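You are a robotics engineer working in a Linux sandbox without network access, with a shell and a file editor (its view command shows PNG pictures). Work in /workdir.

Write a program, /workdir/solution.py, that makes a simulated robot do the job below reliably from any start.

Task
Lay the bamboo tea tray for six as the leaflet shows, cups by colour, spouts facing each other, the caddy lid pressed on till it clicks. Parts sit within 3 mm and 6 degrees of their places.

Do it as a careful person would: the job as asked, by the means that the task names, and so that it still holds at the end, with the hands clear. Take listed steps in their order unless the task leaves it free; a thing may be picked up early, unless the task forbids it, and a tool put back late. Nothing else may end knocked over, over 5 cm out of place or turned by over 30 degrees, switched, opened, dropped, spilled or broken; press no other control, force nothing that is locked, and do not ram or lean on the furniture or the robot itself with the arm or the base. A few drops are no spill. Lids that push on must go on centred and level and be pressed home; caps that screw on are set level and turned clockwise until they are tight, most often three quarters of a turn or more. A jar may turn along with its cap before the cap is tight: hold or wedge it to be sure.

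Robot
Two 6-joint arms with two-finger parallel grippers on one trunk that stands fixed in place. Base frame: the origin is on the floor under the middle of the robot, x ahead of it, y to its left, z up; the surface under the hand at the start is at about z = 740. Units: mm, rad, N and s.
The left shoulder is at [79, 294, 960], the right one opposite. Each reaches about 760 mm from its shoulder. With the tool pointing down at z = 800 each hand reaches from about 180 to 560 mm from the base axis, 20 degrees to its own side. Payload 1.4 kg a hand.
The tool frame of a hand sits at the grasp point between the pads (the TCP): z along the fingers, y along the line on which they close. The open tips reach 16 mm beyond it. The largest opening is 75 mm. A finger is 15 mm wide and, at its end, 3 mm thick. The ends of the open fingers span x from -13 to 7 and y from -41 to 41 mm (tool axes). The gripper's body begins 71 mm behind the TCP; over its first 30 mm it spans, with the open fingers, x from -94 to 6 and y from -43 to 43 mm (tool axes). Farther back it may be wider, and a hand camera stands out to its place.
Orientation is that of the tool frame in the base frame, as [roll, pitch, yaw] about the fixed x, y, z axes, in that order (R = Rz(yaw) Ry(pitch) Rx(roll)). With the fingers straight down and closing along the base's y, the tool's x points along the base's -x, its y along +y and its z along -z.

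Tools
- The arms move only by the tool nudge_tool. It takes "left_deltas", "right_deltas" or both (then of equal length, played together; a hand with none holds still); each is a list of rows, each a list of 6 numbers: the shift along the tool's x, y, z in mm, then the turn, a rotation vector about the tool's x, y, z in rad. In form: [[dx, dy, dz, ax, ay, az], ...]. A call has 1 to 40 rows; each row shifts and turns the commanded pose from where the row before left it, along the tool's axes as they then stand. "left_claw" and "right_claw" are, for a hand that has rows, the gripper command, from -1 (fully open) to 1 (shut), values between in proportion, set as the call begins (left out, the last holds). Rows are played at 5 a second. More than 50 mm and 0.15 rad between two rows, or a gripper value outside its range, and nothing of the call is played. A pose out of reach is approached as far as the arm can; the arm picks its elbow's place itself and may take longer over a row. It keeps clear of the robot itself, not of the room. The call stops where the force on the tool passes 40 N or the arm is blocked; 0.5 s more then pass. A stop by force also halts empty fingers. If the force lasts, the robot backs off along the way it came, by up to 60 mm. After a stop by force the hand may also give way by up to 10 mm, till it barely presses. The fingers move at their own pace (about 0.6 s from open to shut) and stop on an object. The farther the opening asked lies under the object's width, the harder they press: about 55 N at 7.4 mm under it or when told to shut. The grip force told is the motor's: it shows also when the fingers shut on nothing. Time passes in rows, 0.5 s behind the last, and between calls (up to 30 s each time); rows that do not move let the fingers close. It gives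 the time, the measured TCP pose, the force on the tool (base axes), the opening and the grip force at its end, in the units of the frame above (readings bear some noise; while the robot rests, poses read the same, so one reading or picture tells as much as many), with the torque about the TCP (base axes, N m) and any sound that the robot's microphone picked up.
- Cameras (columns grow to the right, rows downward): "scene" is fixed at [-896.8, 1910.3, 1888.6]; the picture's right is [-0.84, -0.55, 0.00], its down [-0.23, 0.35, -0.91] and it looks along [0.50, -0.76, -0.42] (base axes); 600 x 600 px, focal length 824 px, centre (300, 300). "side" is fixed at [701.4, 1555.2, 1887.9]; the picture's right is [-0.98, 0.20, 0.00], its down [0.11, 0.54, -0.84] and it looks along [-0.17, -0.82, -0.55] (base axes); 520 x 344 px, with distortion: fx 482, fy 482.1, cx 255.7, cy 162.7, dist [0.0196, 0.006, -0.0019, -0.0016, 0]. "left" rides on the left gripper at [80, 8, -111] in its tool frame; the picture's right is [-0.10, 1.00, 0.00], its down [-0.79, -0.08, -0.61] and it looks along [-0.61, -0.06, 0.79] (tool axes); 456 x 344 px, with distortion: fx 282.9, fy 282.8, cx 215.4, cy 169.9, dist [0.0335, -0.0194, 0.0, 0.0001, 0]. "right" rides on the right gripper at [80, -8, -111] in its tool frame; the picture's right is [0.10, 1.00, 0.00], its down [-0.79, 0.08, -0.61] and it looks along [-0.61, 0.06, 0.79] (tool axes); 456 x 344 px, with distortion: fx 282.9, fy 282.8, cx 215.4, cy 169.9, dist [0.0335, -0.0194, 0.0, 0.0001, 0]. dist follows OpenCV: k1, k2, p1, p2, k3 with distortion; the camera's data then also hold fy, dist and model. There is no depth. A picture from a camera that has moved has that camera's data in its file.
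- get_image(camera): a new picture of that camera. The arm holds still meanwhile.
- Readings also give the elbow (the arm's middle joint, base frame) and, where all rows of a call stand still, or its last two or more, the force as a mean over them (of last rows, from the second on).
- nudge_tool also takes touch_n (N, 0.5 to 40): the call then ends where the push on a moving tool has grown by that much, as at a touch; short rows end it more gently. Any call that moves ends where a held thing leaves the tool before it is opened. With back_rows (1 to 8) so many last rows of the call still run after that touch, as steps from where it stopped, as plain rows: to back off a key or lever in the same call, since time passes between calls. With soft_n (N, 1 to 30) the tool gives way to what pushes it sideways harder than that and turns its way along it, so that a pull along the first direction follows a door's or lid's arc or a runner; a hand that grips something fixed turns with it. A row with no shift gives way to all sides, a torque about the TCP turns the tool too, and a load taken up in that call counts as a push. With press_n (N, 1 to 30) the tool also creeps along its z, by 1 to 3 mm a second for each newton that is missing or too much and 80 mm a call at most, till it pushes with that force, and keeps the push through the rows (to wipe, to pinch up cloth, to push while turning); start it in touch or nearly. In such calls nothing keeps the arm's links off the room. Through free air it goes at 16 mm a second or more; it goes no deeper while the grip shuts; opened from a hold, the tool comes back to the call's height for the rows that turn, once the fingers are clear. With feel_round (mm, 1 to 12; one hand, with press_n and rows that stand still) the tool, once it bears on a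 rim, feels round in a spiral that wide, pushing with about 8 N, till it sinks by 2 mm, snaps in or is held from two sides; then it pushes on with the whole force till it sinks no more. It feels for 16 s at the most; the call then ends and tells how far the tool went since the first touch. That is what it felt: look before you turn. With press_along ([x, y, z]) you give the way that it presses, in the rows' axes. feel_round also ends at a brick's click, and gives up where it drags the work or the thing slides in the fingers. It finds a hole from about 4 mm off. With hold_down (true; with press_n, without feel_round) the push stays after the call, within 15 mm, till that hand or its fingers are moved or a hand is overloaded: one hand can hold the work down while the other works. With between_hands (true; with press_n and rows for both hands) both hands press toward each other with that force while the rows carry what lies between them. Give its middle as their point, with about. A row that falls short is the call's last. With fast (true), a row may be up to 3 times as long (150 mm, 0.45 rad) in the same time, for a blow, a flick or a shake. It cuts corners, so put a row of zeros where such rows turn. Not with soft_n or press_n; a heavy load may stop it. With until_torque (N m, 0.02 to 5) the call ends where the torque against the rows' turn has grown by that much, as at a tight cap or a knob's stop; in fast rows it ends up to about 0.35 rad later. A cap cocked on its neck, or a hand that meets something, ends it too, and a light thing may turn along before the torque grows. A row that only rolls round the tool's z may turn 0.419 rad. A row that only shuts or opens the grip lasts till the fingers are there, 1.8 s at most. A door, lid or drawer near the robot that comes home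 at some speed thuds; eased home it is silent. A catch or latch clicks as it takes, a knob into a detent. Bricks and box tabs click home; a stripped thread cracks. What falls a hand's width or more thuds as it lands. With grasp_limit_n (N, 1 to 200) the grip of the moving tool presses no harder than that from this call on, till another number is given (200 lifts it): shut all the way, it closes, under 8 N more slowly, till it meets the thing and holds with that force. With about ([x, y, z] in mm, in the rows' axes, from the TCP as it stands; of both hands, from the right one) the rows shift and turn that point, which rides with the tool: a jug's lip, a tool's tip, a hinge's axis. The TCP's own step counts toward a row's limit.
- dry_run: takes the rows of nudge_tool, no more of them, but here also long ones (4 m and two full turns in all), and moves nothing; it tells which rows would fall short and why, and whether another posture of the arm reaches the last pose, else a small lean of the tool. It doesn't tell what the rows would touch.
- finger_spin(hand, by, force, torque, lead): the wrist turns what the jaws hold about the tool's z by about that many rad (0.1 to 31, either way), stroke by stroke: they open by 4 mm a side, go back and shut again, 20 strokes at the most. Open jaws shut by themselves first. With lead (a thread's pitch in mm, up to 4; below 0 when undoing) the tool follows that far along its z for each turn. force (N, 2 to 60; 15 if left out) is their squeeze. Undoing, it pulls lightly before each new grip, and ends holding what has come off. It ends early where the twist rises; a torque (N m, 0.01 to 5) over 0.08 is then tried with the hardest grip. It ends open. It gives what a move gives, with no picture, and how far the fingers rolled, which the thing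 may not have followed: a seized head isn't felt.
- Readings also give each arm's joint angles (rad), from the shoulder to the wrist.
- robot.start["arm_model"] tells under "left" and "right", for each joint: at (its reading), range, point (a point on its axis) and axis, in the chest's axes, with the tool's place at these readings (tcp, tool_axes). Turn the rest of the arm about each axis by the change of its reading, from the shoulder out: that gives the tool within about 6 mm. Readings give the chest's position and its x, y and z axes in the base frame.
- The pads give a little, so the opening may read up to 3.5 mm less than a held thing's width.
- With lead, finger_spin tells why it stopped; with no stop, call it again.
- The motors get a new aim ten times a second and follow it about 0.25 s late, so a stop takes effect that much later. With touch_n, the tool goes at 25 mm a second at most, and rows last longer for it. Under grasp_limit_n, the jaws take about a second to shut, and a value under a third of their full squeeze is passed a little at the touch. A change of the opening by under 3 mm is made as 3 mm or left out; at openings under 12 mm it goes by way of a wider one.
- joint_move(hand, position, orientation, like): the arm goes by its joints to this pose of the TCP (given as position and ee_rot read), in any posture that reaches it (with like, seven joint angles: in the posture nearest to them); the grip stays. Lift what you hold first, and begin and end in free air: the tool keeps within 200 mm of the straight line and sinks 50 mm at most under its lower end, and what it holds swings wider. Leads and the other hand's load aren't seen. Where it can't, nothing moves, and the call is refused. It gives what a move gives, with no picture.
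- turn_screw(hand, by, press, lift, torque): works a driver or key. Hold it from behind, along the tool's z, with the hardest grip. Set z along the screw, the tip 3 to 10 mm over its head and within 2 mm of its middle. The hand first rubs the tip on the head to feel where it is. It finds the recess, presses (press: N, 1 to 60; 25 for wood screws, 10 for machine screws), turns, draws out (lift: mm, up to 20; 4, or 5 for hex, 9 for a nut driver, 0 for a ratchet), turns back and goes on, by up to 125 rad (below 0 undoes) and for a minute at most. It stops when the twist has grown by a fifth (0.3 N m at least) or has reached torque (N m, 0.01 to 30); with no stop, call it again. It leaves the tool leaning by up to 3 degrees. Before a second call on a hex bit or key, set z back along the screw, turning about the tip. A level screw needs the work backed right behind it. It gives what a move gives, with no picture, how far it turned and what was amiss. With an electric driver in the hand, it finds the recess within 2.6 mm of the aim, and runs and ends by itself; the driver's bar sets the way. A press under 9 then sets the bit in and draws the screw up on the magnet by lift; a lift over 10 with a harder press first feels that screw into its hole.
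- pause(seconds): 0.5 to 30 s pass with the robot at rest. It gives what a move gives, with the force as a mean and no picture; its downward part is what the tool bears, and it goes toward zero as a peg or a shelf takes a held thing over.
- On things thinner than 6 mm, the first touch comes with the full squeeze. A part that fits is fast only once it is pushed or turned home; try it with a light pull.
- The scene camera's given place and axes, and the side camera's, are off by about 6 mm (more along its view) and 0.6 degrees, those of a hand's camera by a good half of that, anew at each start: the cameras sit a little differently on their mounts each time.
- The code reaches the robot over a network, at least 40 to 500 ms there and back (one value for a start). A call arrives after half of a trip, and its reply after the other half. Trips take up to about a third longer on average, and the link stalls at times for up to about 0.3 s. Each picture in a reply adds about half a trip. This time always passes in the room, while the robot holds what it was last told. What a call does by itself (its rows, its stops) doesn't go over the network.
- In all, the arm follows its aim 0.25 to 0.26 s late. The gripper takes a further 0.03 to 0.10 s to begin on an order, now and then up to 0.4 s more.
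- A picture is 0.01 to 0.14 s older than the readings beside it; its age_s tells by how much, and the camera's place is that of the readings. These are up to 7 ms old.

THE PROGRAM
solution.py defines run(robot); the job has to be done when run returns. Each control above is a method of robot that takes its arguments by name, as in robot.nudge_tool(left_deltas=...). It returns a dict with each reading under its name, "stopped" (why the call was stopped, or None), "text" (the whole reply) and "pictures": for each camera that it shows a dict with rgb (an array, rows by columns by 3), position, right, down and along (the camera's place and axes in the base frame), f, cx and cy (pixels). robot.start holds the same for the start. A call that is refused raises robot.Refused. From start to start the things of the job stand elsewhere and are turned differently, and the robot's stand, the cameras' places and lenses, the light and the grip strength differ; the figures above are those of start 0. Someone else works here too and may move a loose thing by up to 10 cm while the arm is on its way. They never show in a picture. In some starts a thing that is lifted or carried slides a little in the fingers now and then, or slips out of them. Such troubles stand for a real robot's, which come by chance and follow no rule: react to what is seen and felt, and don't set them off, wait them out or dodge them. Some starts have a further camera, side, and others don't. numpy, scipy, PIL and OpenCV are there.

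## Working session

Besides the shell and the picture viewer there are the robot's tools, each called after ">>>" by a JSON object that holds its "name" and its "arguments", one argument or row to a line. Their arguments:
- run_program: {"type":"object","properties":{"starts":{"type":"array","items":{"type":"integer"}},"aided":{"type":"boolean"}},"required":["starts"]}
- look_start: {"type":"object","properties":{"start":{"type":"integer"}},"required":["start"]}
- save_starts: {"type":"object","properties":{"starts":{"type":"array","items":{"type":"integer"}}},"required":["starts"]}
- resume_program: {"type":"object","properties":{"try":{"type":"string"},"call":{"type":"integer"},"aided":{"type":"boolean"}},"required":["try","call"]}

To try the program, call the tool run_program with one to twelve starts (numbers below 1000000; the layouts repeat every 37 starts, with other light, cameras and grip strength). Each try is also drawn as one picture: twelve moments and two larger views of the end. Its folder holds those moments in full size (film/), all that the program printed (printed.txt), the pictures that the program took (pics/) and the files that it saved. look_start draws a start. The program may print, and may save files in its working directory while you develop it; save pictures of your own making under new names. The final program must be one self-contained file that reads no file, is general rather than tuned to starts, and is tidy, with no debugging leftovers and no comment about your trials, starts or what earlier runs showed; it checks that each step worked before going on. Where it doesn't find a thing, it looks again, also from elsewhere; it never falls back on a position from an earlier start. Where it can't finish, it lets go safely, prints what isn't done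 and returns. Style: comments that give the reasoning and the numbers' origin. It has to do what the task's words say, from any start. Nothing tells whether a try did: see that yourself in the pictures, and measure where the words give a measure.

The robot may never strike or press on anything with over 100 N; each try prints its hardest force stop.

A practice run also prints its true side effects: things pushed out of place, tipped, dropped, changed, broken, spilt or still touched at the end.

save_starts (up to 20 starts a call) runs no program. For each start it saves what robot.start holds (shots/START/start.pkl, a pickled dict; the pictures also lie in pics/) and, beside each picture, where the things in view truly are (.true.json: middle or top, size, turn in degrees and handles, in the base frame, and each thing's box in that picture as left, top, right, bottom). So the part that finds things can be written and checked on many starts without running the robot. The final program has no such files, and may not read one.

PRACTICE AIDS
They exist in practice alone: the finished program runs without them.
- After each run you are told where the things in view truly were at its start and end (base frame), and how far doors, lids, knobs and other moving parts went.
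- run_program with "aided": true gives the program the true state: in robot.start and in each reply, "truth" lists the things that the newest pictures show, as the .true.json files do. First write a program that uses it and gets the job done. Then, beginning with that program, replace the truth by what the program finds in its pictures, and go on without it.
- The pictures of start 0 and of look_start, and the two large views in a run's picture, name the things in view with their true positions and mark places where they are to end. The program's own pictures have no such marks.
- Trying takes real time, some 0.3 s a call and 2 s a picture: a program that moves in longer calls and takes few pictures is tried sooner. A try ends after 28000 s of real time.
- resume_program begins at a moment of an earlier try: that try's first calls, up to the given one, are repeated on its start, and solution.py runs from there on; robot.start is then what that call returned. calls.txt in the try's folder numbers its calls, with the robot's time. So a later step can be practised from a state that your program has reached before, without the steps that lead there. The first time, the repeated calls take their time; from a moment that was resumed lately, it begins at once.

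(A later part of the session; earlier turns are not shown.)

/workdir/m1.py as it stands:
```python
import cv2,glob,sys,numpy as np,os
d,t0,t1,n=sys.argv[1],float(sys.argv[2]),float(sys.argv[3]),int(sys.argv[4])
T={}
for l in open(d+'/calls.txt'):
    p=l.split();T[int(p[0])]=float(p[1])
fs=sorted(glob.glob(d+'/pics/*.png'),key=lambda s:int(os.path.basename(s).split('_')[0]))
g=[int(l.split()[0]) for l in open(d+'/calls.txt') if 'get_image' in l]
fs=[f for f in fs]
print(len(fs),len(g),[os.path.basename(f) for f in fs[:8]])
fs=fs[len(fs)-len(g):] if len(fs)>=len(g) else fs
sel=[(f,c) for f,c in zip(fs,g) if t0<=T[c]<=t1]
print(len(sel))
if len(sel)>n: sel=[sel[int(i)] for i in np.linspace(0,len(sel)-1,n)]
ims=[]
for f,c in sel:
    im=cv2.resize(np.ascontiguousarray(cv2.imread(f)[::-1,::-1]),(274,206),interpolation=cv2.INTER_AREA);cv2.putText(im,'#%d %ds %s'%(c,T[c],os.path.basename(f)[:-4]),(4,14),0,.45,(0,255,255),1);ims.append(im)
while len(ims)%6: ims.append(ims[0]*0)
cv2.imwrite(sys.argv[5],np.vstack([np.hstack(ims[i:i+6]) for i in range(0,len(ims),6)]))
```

View /workdir/v/m1.png

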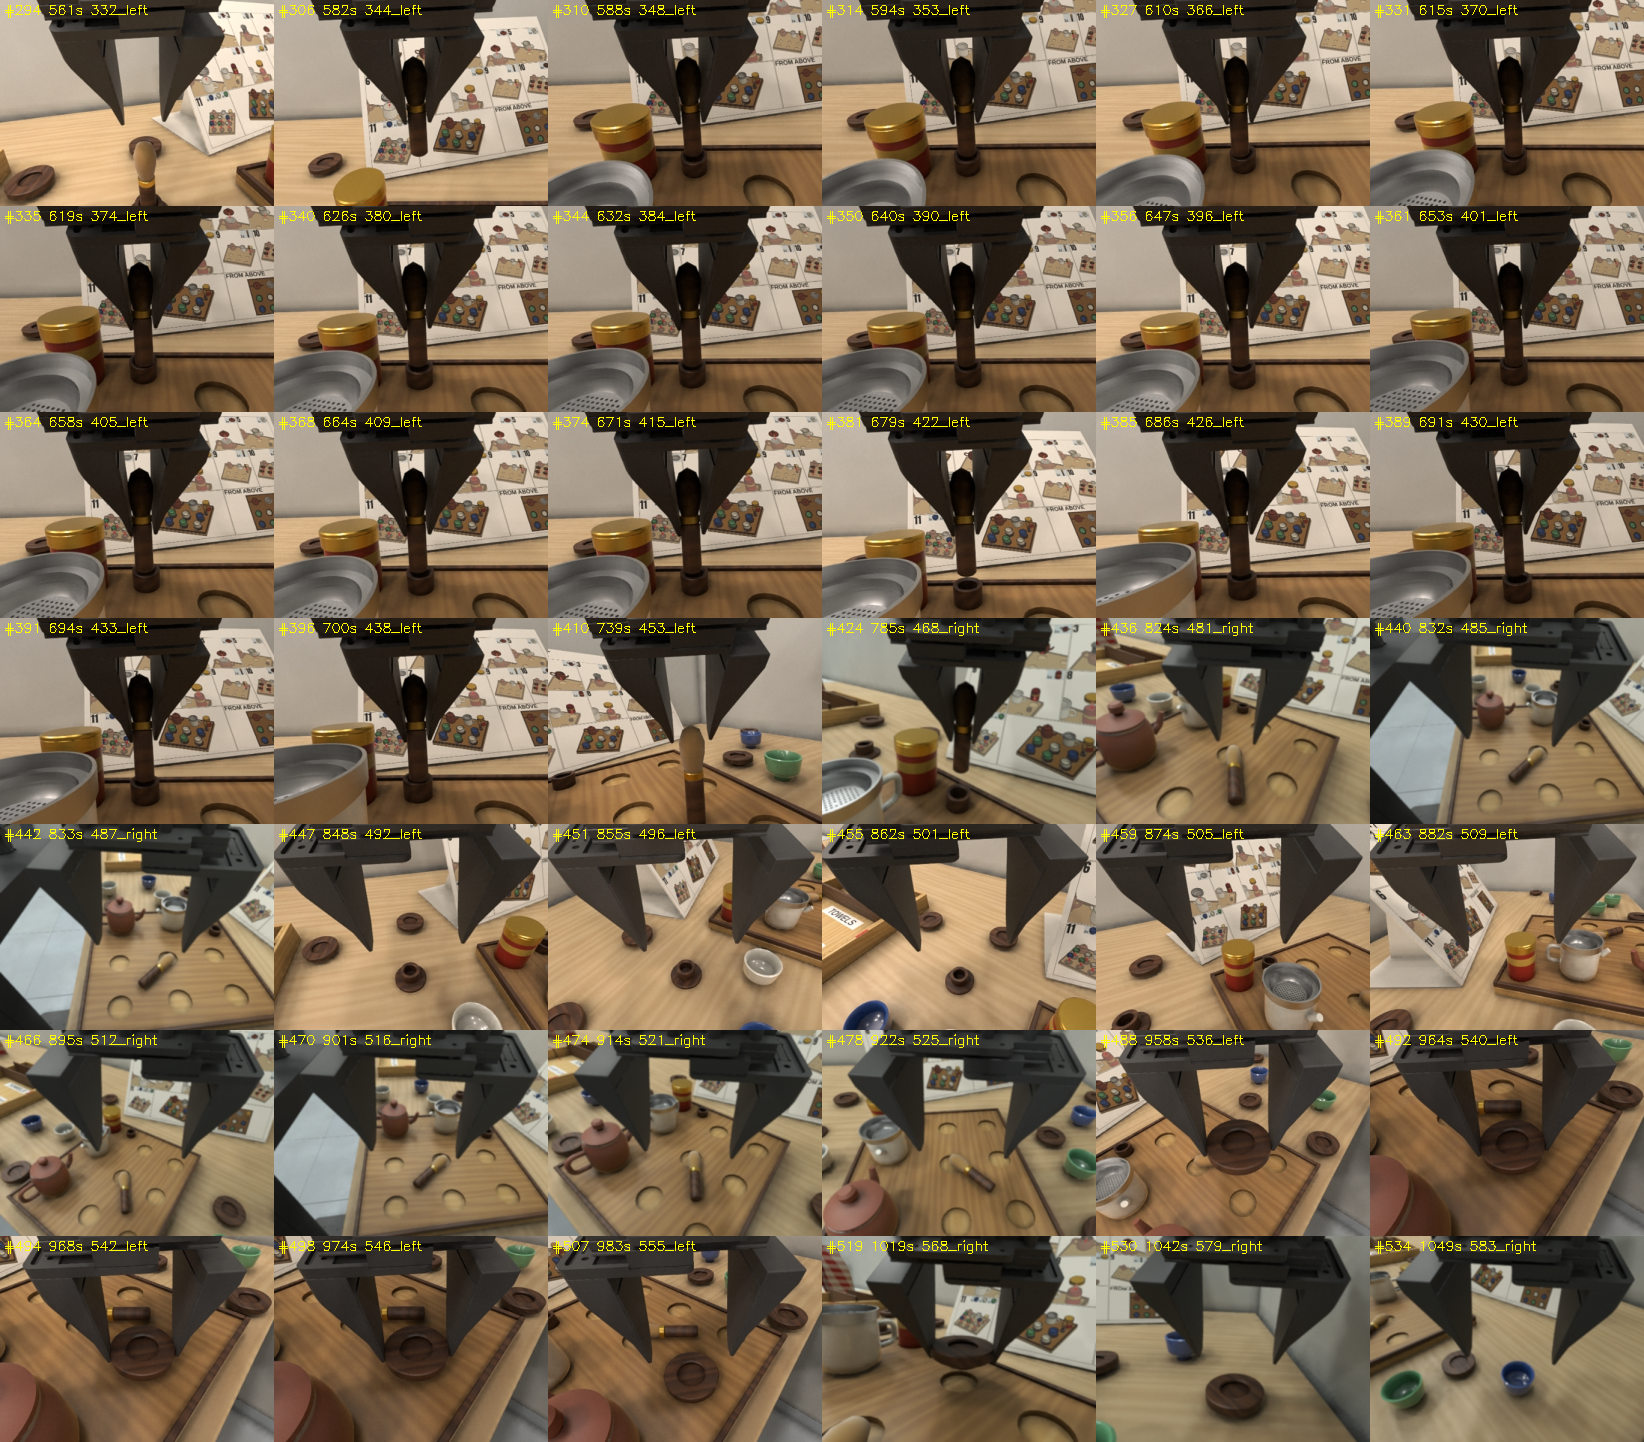

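View /workdir/v/m2.png

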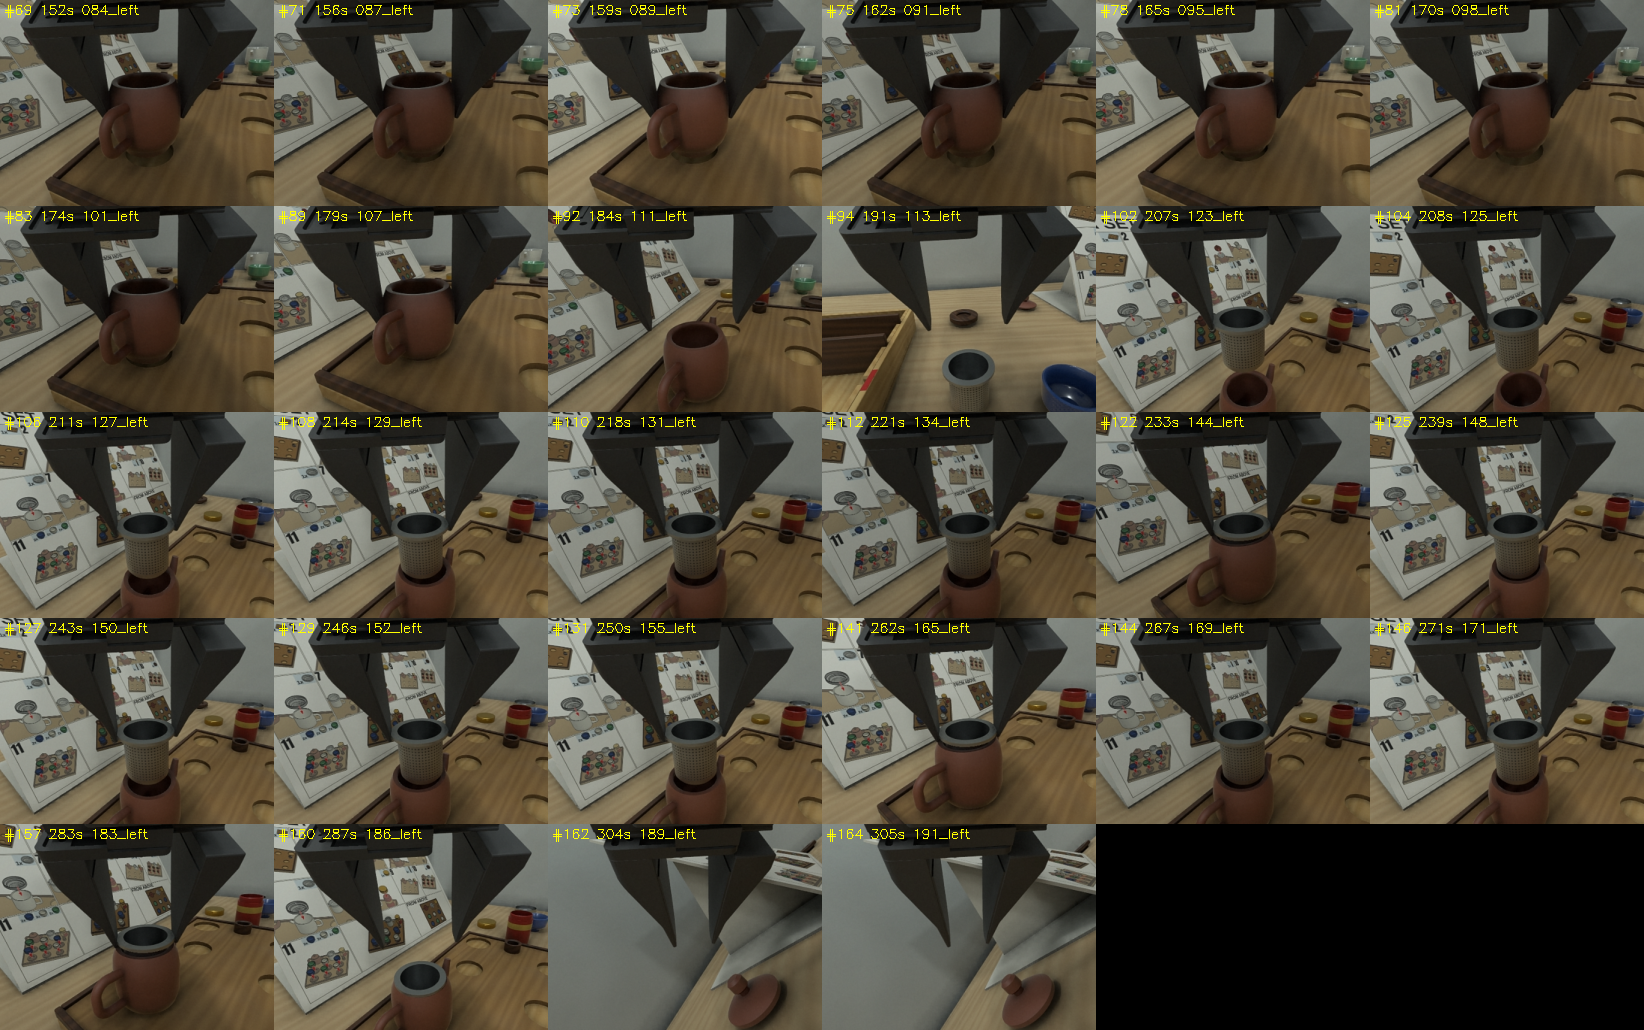

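```bash
cd /workdir; python3 m1.py runs/046_start349 1040 1760 42 v/m1.png >/dev/null; python3 m1.py runs/046_start209 300 420 12 v/m2.png > /dev/null; sed -n 1085,1260p solution.py; sed -n 1945,2095p solution.py
```

```text
    for guess in guesses:
        thing.put(rest @ small(error.value) @ guess, spread)
        for slack in slacks:
            slack.value = slack.mean.copy()
        fit(pictures, [thing], [thing.error, *slacks], reaches, scene)
        found, total = support(pictures, thing, scene)
        if merit(found, total) > best[0] + 0.04 * total:
            best = (merit(found, total), found / max(total, 15), thing.rest @ small(thing.error.value),
                    [slack.value for slack in slacks])
        if best[1] > SURE:
            break
    thing.rest, thing.error = (best[2], Unknown(error.spread)) if best[1] > PRESENT else (rest, error)
    for slack, value in zip(slacks, best[3]):
        slack.value = value if best[1] > PRESENT else slack.mean.copy()
    return best[1] > PRESENT


def refit_held(picture, part, scene):
    """A held part may have slid down in the fingers, or swung about their pads."""
    across, pads = inverse(part.rest)[:3, 1], (KINDS[part.name].tips + 5) * UP
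    slides = [pose(rise * UP) for rise in (0, -3, 3, -6, 6, -10, -15)]
    swings = [about(pads, sign * turn * across) for turn in (0.12, 0.25, 0.4, 0.55) for sign in (1, -1)]
    return refit([picture], part, scene, IN_HAND, slides + swings, COARSE[2:])


def tint_map(pictures, colour, xs, ys, height, room=None):
    """Over a level grid: the weighted sum of the pictures' likeness to a colour, and the sum of weights.

    Given the room, only what is seen against its table counts: leaflet and wall share colours with the parts."""
    tinted, weight = 0.0, 0.0
    for picture in pictures:
        pixels, visible, distance = picture.from_above(xs, ys, height)
        if room:
            eye, grid = picture.camera()[:3, 3], np.stack(np.broadcast_arrays(xs[:, None], ys, height), -1)
            visible &= room.inland(eye + (grid - eye) * (eye[2] - TABLE) / (eye[2] - height)) > 12
        share = visible * (300 / np.maximum(distance, 200)) ** 3
        tinted, weight = tinted + share * picture.tint(colour, pixels), weight + share
    return tinted, weight


def blobs(pictures, colour, discs, area, floor, room=None):
    """Places in the area (x from, x to, y from, y to) over which these discs (height, radius) show the colour.

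    They come with a score up to 1, the best first."""
    pitch, score = 3.0, 0.0
    xs, ys = np.arange(*area[:2], pitch, np.float32), np.arange(*area[2:], pitch, np.float32)
    for height, radius in discs:
        tinted, weight = tint_map(pictures, colour, xs, ys, floor + height, room)
        out = np.hypot(*np.mgrid[-15:16, -15:16]) * pitch / radius
        for region, sign in ((out < 0.9, 1), ((out > 1.15) & (out < 1.5), -1)):
            region = region / region.sum()
            score += sign * cv2.filter2D(tinted, -1, region) / (cv2.filter2D(weight, -1, region) + 0.03)
    score /= len(discs)
    peaks = np.argwhere((score == cv2.dilate(score, np.ones((9, 9)))) & (score > 0.15))
    peaks = sorted(peaks, key=lambda peak: -score[tuple(peak)])
    return [(score[row, column], upright([xs[row], ys[column], floor])) for row, column in peaks]


def tinted_share(pictures, thing, points_in, scene):
    """The mean likeness to the thing's colour over its visible points, as chosen by `points_in(picture)`."""
    tinted, count = 0.0, 0
    for picture in pictures:
        tool = picture.tool()
        seen = apply(inverse(picture.camera()) @ thing.pose(tool), points_in(picture))
        seen = seen[picture.shows(picture.project(seen)) & (seen[:, 2] > 30)]
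        seen = seen[picture.unhidden(seen, [other for other in scene if other is not thing], tool)]
        if len(seen):
            tinted += picture.tint(KINDS[thing.name].colour, picture.project(seen)).sum()
            count += len(seen)
    return tinted / max(count, 1)


def turn_to_fit(pictures, thing, scene, spread=ON_TABLE, floor=TABLE):
    """Turn a pot or pitcher about its axis until handle and spout lie on its colour and edges, and above the floor."""
    start, trials = thing.rest @ small(thing.error.value), []
    beads = thing.shape.beads[:, [0, 0, 1]] * [1, 0, 1]
    floor = min(floor, thing.shape.plain().lowest(thing.pose())) - 3
    for yaw in np.arange(0, 2 * math.pi, 0.1):
        thing.put(start @ upright(ORIGIN, yaw), spread)
        sunk = thing.shape.lowest(thing.pose()) < floor
        trials.append((-1 if sunk else tinted_share(pictures, thing, lambda _: beads, scene), yaw))
    peaks = [one for i, one in enumerate(trials) if one[0] >= max(trials[i - 1], trials[(i + 1) % len(trials)])[0]]
    fits = []
    for yaw in [yaw for share, yaw in sorted(peaks, reverse=True)[:3] if share >= 0]:
        thing.put(start @ upright(ORIGIN, yaw), spread)
        fit(pictures, [thing], [thing.error], FINE, scene)
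        fits.append((merit(*support(pictures, thing, scene)), thing.rest @ small(thing.error.value)))
    thing.put(max(fits, key=lambda one: one[0])[1], spread)


def coloured_middle(kind):
    return UP * min(np.mean(kind.discs, axis=0)[0], kind.shape.height / 2)


def colour_share(pictures, thing, scene, scale=0.7):
    """How much of the area just inside the thing's outline has its colour, or just outside with a scale over 1."""
    middle = coloured_middle(KINDS[thing.name])
    return tinted_share(pictures, thing, lambda picture: middle + scale * (picture.outline(thing)[0] - middle), scene)


def best_views(pictures, thing, scene, count=4):
    """The nearest pictures that show the thing."""
    place = thing.pose()[:3, 3]
    pictures = sorted(pictures, key=lambda picture: np.linalg.norm(picture.camera()[:3, 3] - place))
    showing = (picture for picture in pictures if len(picture.outline(thing, scene)[0]) >= 12)
    return list(itertools.islice(showing, count))


def try_out(pictures, name, guess, scene):
    """Fit a part of this kind near the guess; returns it and the pictures that show it best."""
    thing = Thing(name, KINDS[name].shape, guess, ON_TABLE)
    pictures = best_views(pictures, thing, scene)
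    if thing.shape.tubes:
        # Handle and spout pull a blob aside, and would mislead the fit while their direction is unknown.
        body, fits = Thing(name, thing.shape.plain()), []
        for shift in np.vstack([np.zeros(3), 8 * circle(4)]):
            body.put(shifted(guess, shift), ON_TABLE)
            fit(pictures, [body], [body.error], COARSE[2:], scene)
            fits.append((merit(*support(pictures, body, scene)), body.pose()))
        score, thing.rest = max(fits, key=lambda one: one[0])
        if score > 0:
            turn_to_fit(pictures, thing, scene)
    else:
        fit(pictures, [thing], [thing.error], COARSE[2:], scene)
    thing.put(thing.pose(), ON_TABLE)
    return thing, pictures


def overlap(a, b):
    return flat_distance(a.pose(), b.pose()) < 0.8 * (a.shape.radius + b.shape.radius)


def find_parts(pictures, wanted, room):
    """Parts of the wanted kinds (name: how many) that stand on the table and are not yet known.

    Guesses are taken in the order of their merit, and each edge in a picture counts for one thing only."""
    scene, standing = room.things, room.standing()
    trials, parts = [], []
    for name, count in wanted.items():
        guesses = [guess for _, guess in blobs(pictures, KINDS[name].colour, KINDS[name].discs, room.area(), TABLE)
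                   if room.bears(guess) and all(flat_distance(guess, thing.pose()) > 25 for thing in standing)]
        # Other kinds of the same colour take up some of the best places.
        rivals = sum(kind.count for other, kind in KINDS.items() if other != name and kind.colour == KINDS[name].colour)
        trials += [try_out(pictures, name, guess, scene) for guess in guesses[:count + rivals + 2]]
    unclaimed = {picture: np.ones(picture.free.shape, np.float32) for picture in pictures}

    def claim(thing):
        for picture in pictures:
            pixels, shares = picture.bears_out(thing, scene + parts)
            for column, row in pixels[shares > 0.3].round().astype(int).tolist():
                cv2.circle(unclaimed[picture], (column, row), 3, 0, -1)

    def worth(thing, views):
        found = total = 0
        for picture in views:
            pixels, shares = picture.bears_out(thing, scene + parts)
            if len(shares):
                found += shares @ picture.colours(pixels[None], unclaimed[picture]).ravel().clip(0, 1)
                total += len(shares)
        return merit(found * min(1.0, colour_share(views, thing, scene + parts) / 0.4), total)

    for thing in standing:
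        claim(thing)
    queue = [(worth(*trial), trial) for trial in trials]
    while queue:
        queue.sort(key=lambda entry: entry[0])
        _, (thing, views) = queue.pop()
        if (sum(part.name == thing.name for part in parts) == wanted[thing.name]
                or any(overlap(thing, other) for other in standing + parts)):
            continue
        score = worth(thing, views)
        if queue and 4 < score < queue[-1][0]:
            queue.append((score, (thing, views)))
        elif score > 4:
            parts.append(thing)
            claim(thing)
            spread = np.maximum(focus.error.spread, ON_TABLE if lean_of(focus.pose()) < FALLEN else 0)
            verdicts[focus] = refit([picture], focus, scene, spread, [pose()] + [pose(6 * way) for way in circle(4)])
        in_view = [thing for thing in in_view + [held] if thing and verdicts.get(thing, True)]
        before = {thing: thing.error.value.copy() for thing in in_view}
        fit([picture], in_view, [slack] + [thing.error for thing in in_view], FINE, scene)
        arm.local_error = slack.value
        for thing in in_view:
            found, total = support([picture], thing, scene)
            judged = judging and thing.name in KINDS and math.dist(picture.camera()[:3, 3], thing.pose()[:3, 3]) < 400
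            if found < ABSENT * total:
                thing.error.value = before[thing]
            if ((judged or thing is tray) and thing.false_alarms < 3
                    and total >= 40 and not ABSENT * total < found < PRESENT * total):
                verdicts.setdefault(thing, found > PRESENT * total)
        tray.doubted = not verdicts.pop(tray, not tray.doubted)
        for thing, there in verdicts.items():
            if not (thing.tray and tray.doubted):
                thing.doubted = not there
        return picture

    def check(self, arm, focus=None, base=None):
        """Look, and break off the step if something is not where it was.

        With a part in the hand, only that part, the tray and the `base` that it is to go on matter."""
        self.look(arm, focus)
        if arm.holds and arm.holds.doubted:
            arm.grip(0)
            self.went(arm, True)
        for thing in (arm.holds, self.room.tray, base) if arm.holds else self.room.things:
            if thing and thing.doubted:
                raise Trouble("the " + thing.name + " is not where it was")

    def travel(self, arm, goal, width=None):
        """Park the other arm and move this one to a pose, setting the opening of its empty fingers."""
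        for other in self.arms:
            if other is not arm and flat_distance(other.tool(), other.park) > 25:
                self.drive(other, other.park)
        self.drive(arm, goal, width)

    def drive(self, arm, goal, width=None):
        if flat_distance(arm.tool(), goal) > 60:
            arm.local_error = np.zeros(9)  # it held for the old posture only
        options = {} if width is None or arm.holds else {"claw": claw_for(width)}
        width = max(arm.width, width) if options else arm.width
        self.went(arm, arm.steer(route(self.room, arm, goal, width), **options), goal)

    def went(self, arm, completed, goal=None):
        """Check a move: that the part is still in the fingers, and that nothing stopped the arm."""
        part = arm.holds
        if part and not completed:
            arm.grip(0)  # gives empty fingers the time to shut
        if part and arm.width < KINDS[part.name].width / 3:
            there = part.pose()
            fall = max(part.shape.lowest(there) - self.room.top_under(there[:3, 3]), 0)
            self.room.settle(part, shifted(there, -fall * UP), LET_GO)
            arm.holds, part.doubted = None, True
            raise Trouble("the " + part.name + " slipped out of the fingers")
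        if not completed:
            self.room.mishaps.append((arm, arm.tool() if goal is None else goal, STOPPED))
            raise Trouble("the " + arm.name + " arm was stopped")

    def views_of(self, place, distance, count=1, judging=True):
        """Look at a place from up to so many sides, with the hand that sees it best."""
        place = np.maximum(place, [-np.inf, -np.inf, TABLE + 25])
        options = {arm: viewpoints(self.room, arm, place, distance)[:count] for arm in self.arms}
        arm = max(self.arms, key=lambda arm: (sum(10 - rank for rank, _ in options[arm]), arm.sign * place[1]))
        pictures = []
        for _, tool in options[arm]:
            with contextlib.suppress(Trouble):  # a view that can't be reached is done without
                self.travel(arm, tool, OPENING)
                pictures.append(self.look(arm, judging=judging))
        return pictures

    def relocate_tray(self):
        """Find the tray anew; what lies on it has gone along."""
        tray, before = self.room.tray, self.room.tray.pose()
        for offset in np.vstack([ORIGIN, 80 * circle(4)]):
            for picture in self.views_of(before[:3, 3] + offset, WIDE):
                picture.slack.value, picture.arm.local_error = np.zeros(9), np.zeros(9)
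                guesses = [pose()] + [inverse(tray.pose()) @ guess for guess in tray_guesses(picture, 3)]
                if refit([picture], tray, self.room.things, TRAY_SPREAD, guesses):
                    tray.false_alarms += flat_distance(before, tray.pose()) < 5
                    tray.doubted = False
                    return
        raise Trouble("the tray can't be found")

    def examine(self, part, follow=True):
        """Look at a part from three sides and note how it stands or lies; False if it isn't there."""
        room, known, before = self.room, self.room.things, part.pose()
        room.things = [thing for thing in known if thing is not part]
        pictures = self.views_of(apply(before, part.shape.middle), CLOSE, 3, judging=False)
        if room.tray.doubted:
            room.things = known
            raise Trouble("the tray is not where it was")
        evidence = locate(pictures, part, room) if pictures else 0.0
        there, spread = part.pose(), LYING
        moved = math.dist(there[:3, 3], before[:3, 3])
        # The leaflet's print can mimic over half of an outline, so a new place needs more evidence.
        if (evidence < (PRESENT if part in known and moved < 8 else 0.63)
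                or any(math.dist(other.pose()[:3, 3], there[:3, 3]) < 8 for other in room.named(part.name))):
            return False
        if follow and math.dist(apply(there, part.shape.middle), apply(before, part.shape.middle)) > 25:
            return self.examine(part, False)  # it was seen only from the side of the pictures
        for level in (TABLE, TABLE + Tray.FLOOR, TABLE + Tray.DECK):
            if abs(there[2, 3] - level) < 2.9 and lean_of(there) * part.shape.ball < 2.5:
                there, spread = upright([*apply(there, part.shape.middle)[:2], level], yaw_of(there)), SEEN
        room.settle(part, there, spread)
        room.things.append(part)
        part.doubted = False
        part.false_alarms += moved < 3
        return True

    def search(self, name, last_place=None):
        """Look for a missing part, round its last place first and then all over the table; True if it is found."""
        room, kind, pictures, tried = self.room, KINDS[name], [], []
        if name == "brush":
            for stand in room.named("brush stand"):  # it may have been moved along with that
                place = stand.pose()[:3, 3]
                if not self.examine(stand):
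                    self.search(stand.name, place)
            if any(self.examine(Thing(name, BRUSH, place, LET_GO)) for place in self.brush_places()):
                return True
        places = ROUND if last_place is None else [*last_place + 90 * circle(4), *ROUND]
        for number, place in enumerate(places, 1):
            pictures += self.views_of(place, WIDE)
            for score, point in sightings(pictures, name, room, room.area())[:5] if pictures else []:
                # Faint traces of the colour are followed up only when nothing better has turned up.
                if (score > 0.3 or number == len(places)) and all(math.dist(point[:2], one) > 30 for one in tried):
                    tried.append(point[:2])
                    if self.examine(Thing(name, kind.shape, resting_poses(kind, point, room)[0], LET_GO)):
                        return True
        return False

    def clear_doubts(self):
        """Find out about all that is in doubt, from the bottom up, and then search for what has gone."""
        room = self.room
        for _ in range(30):
            doubted = [thing for thing in room.standing() if thing.doubted]
            if room.tray.doubted:
                self.relocate_tray()
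            elif doubted:
                part = min(doubted, key=lambda thing: thing.pose()[2, 3])
                last_place = part.pose()[:3, 3]
                if not self.examine(part):
                    self.lost.append((part.name, last_place))
            elif self.lost:
                if self.lost[-1][0] in self.missing():
                    self.search(*self.lost[-1])
                self.lost.pop()
            else:
                return
```

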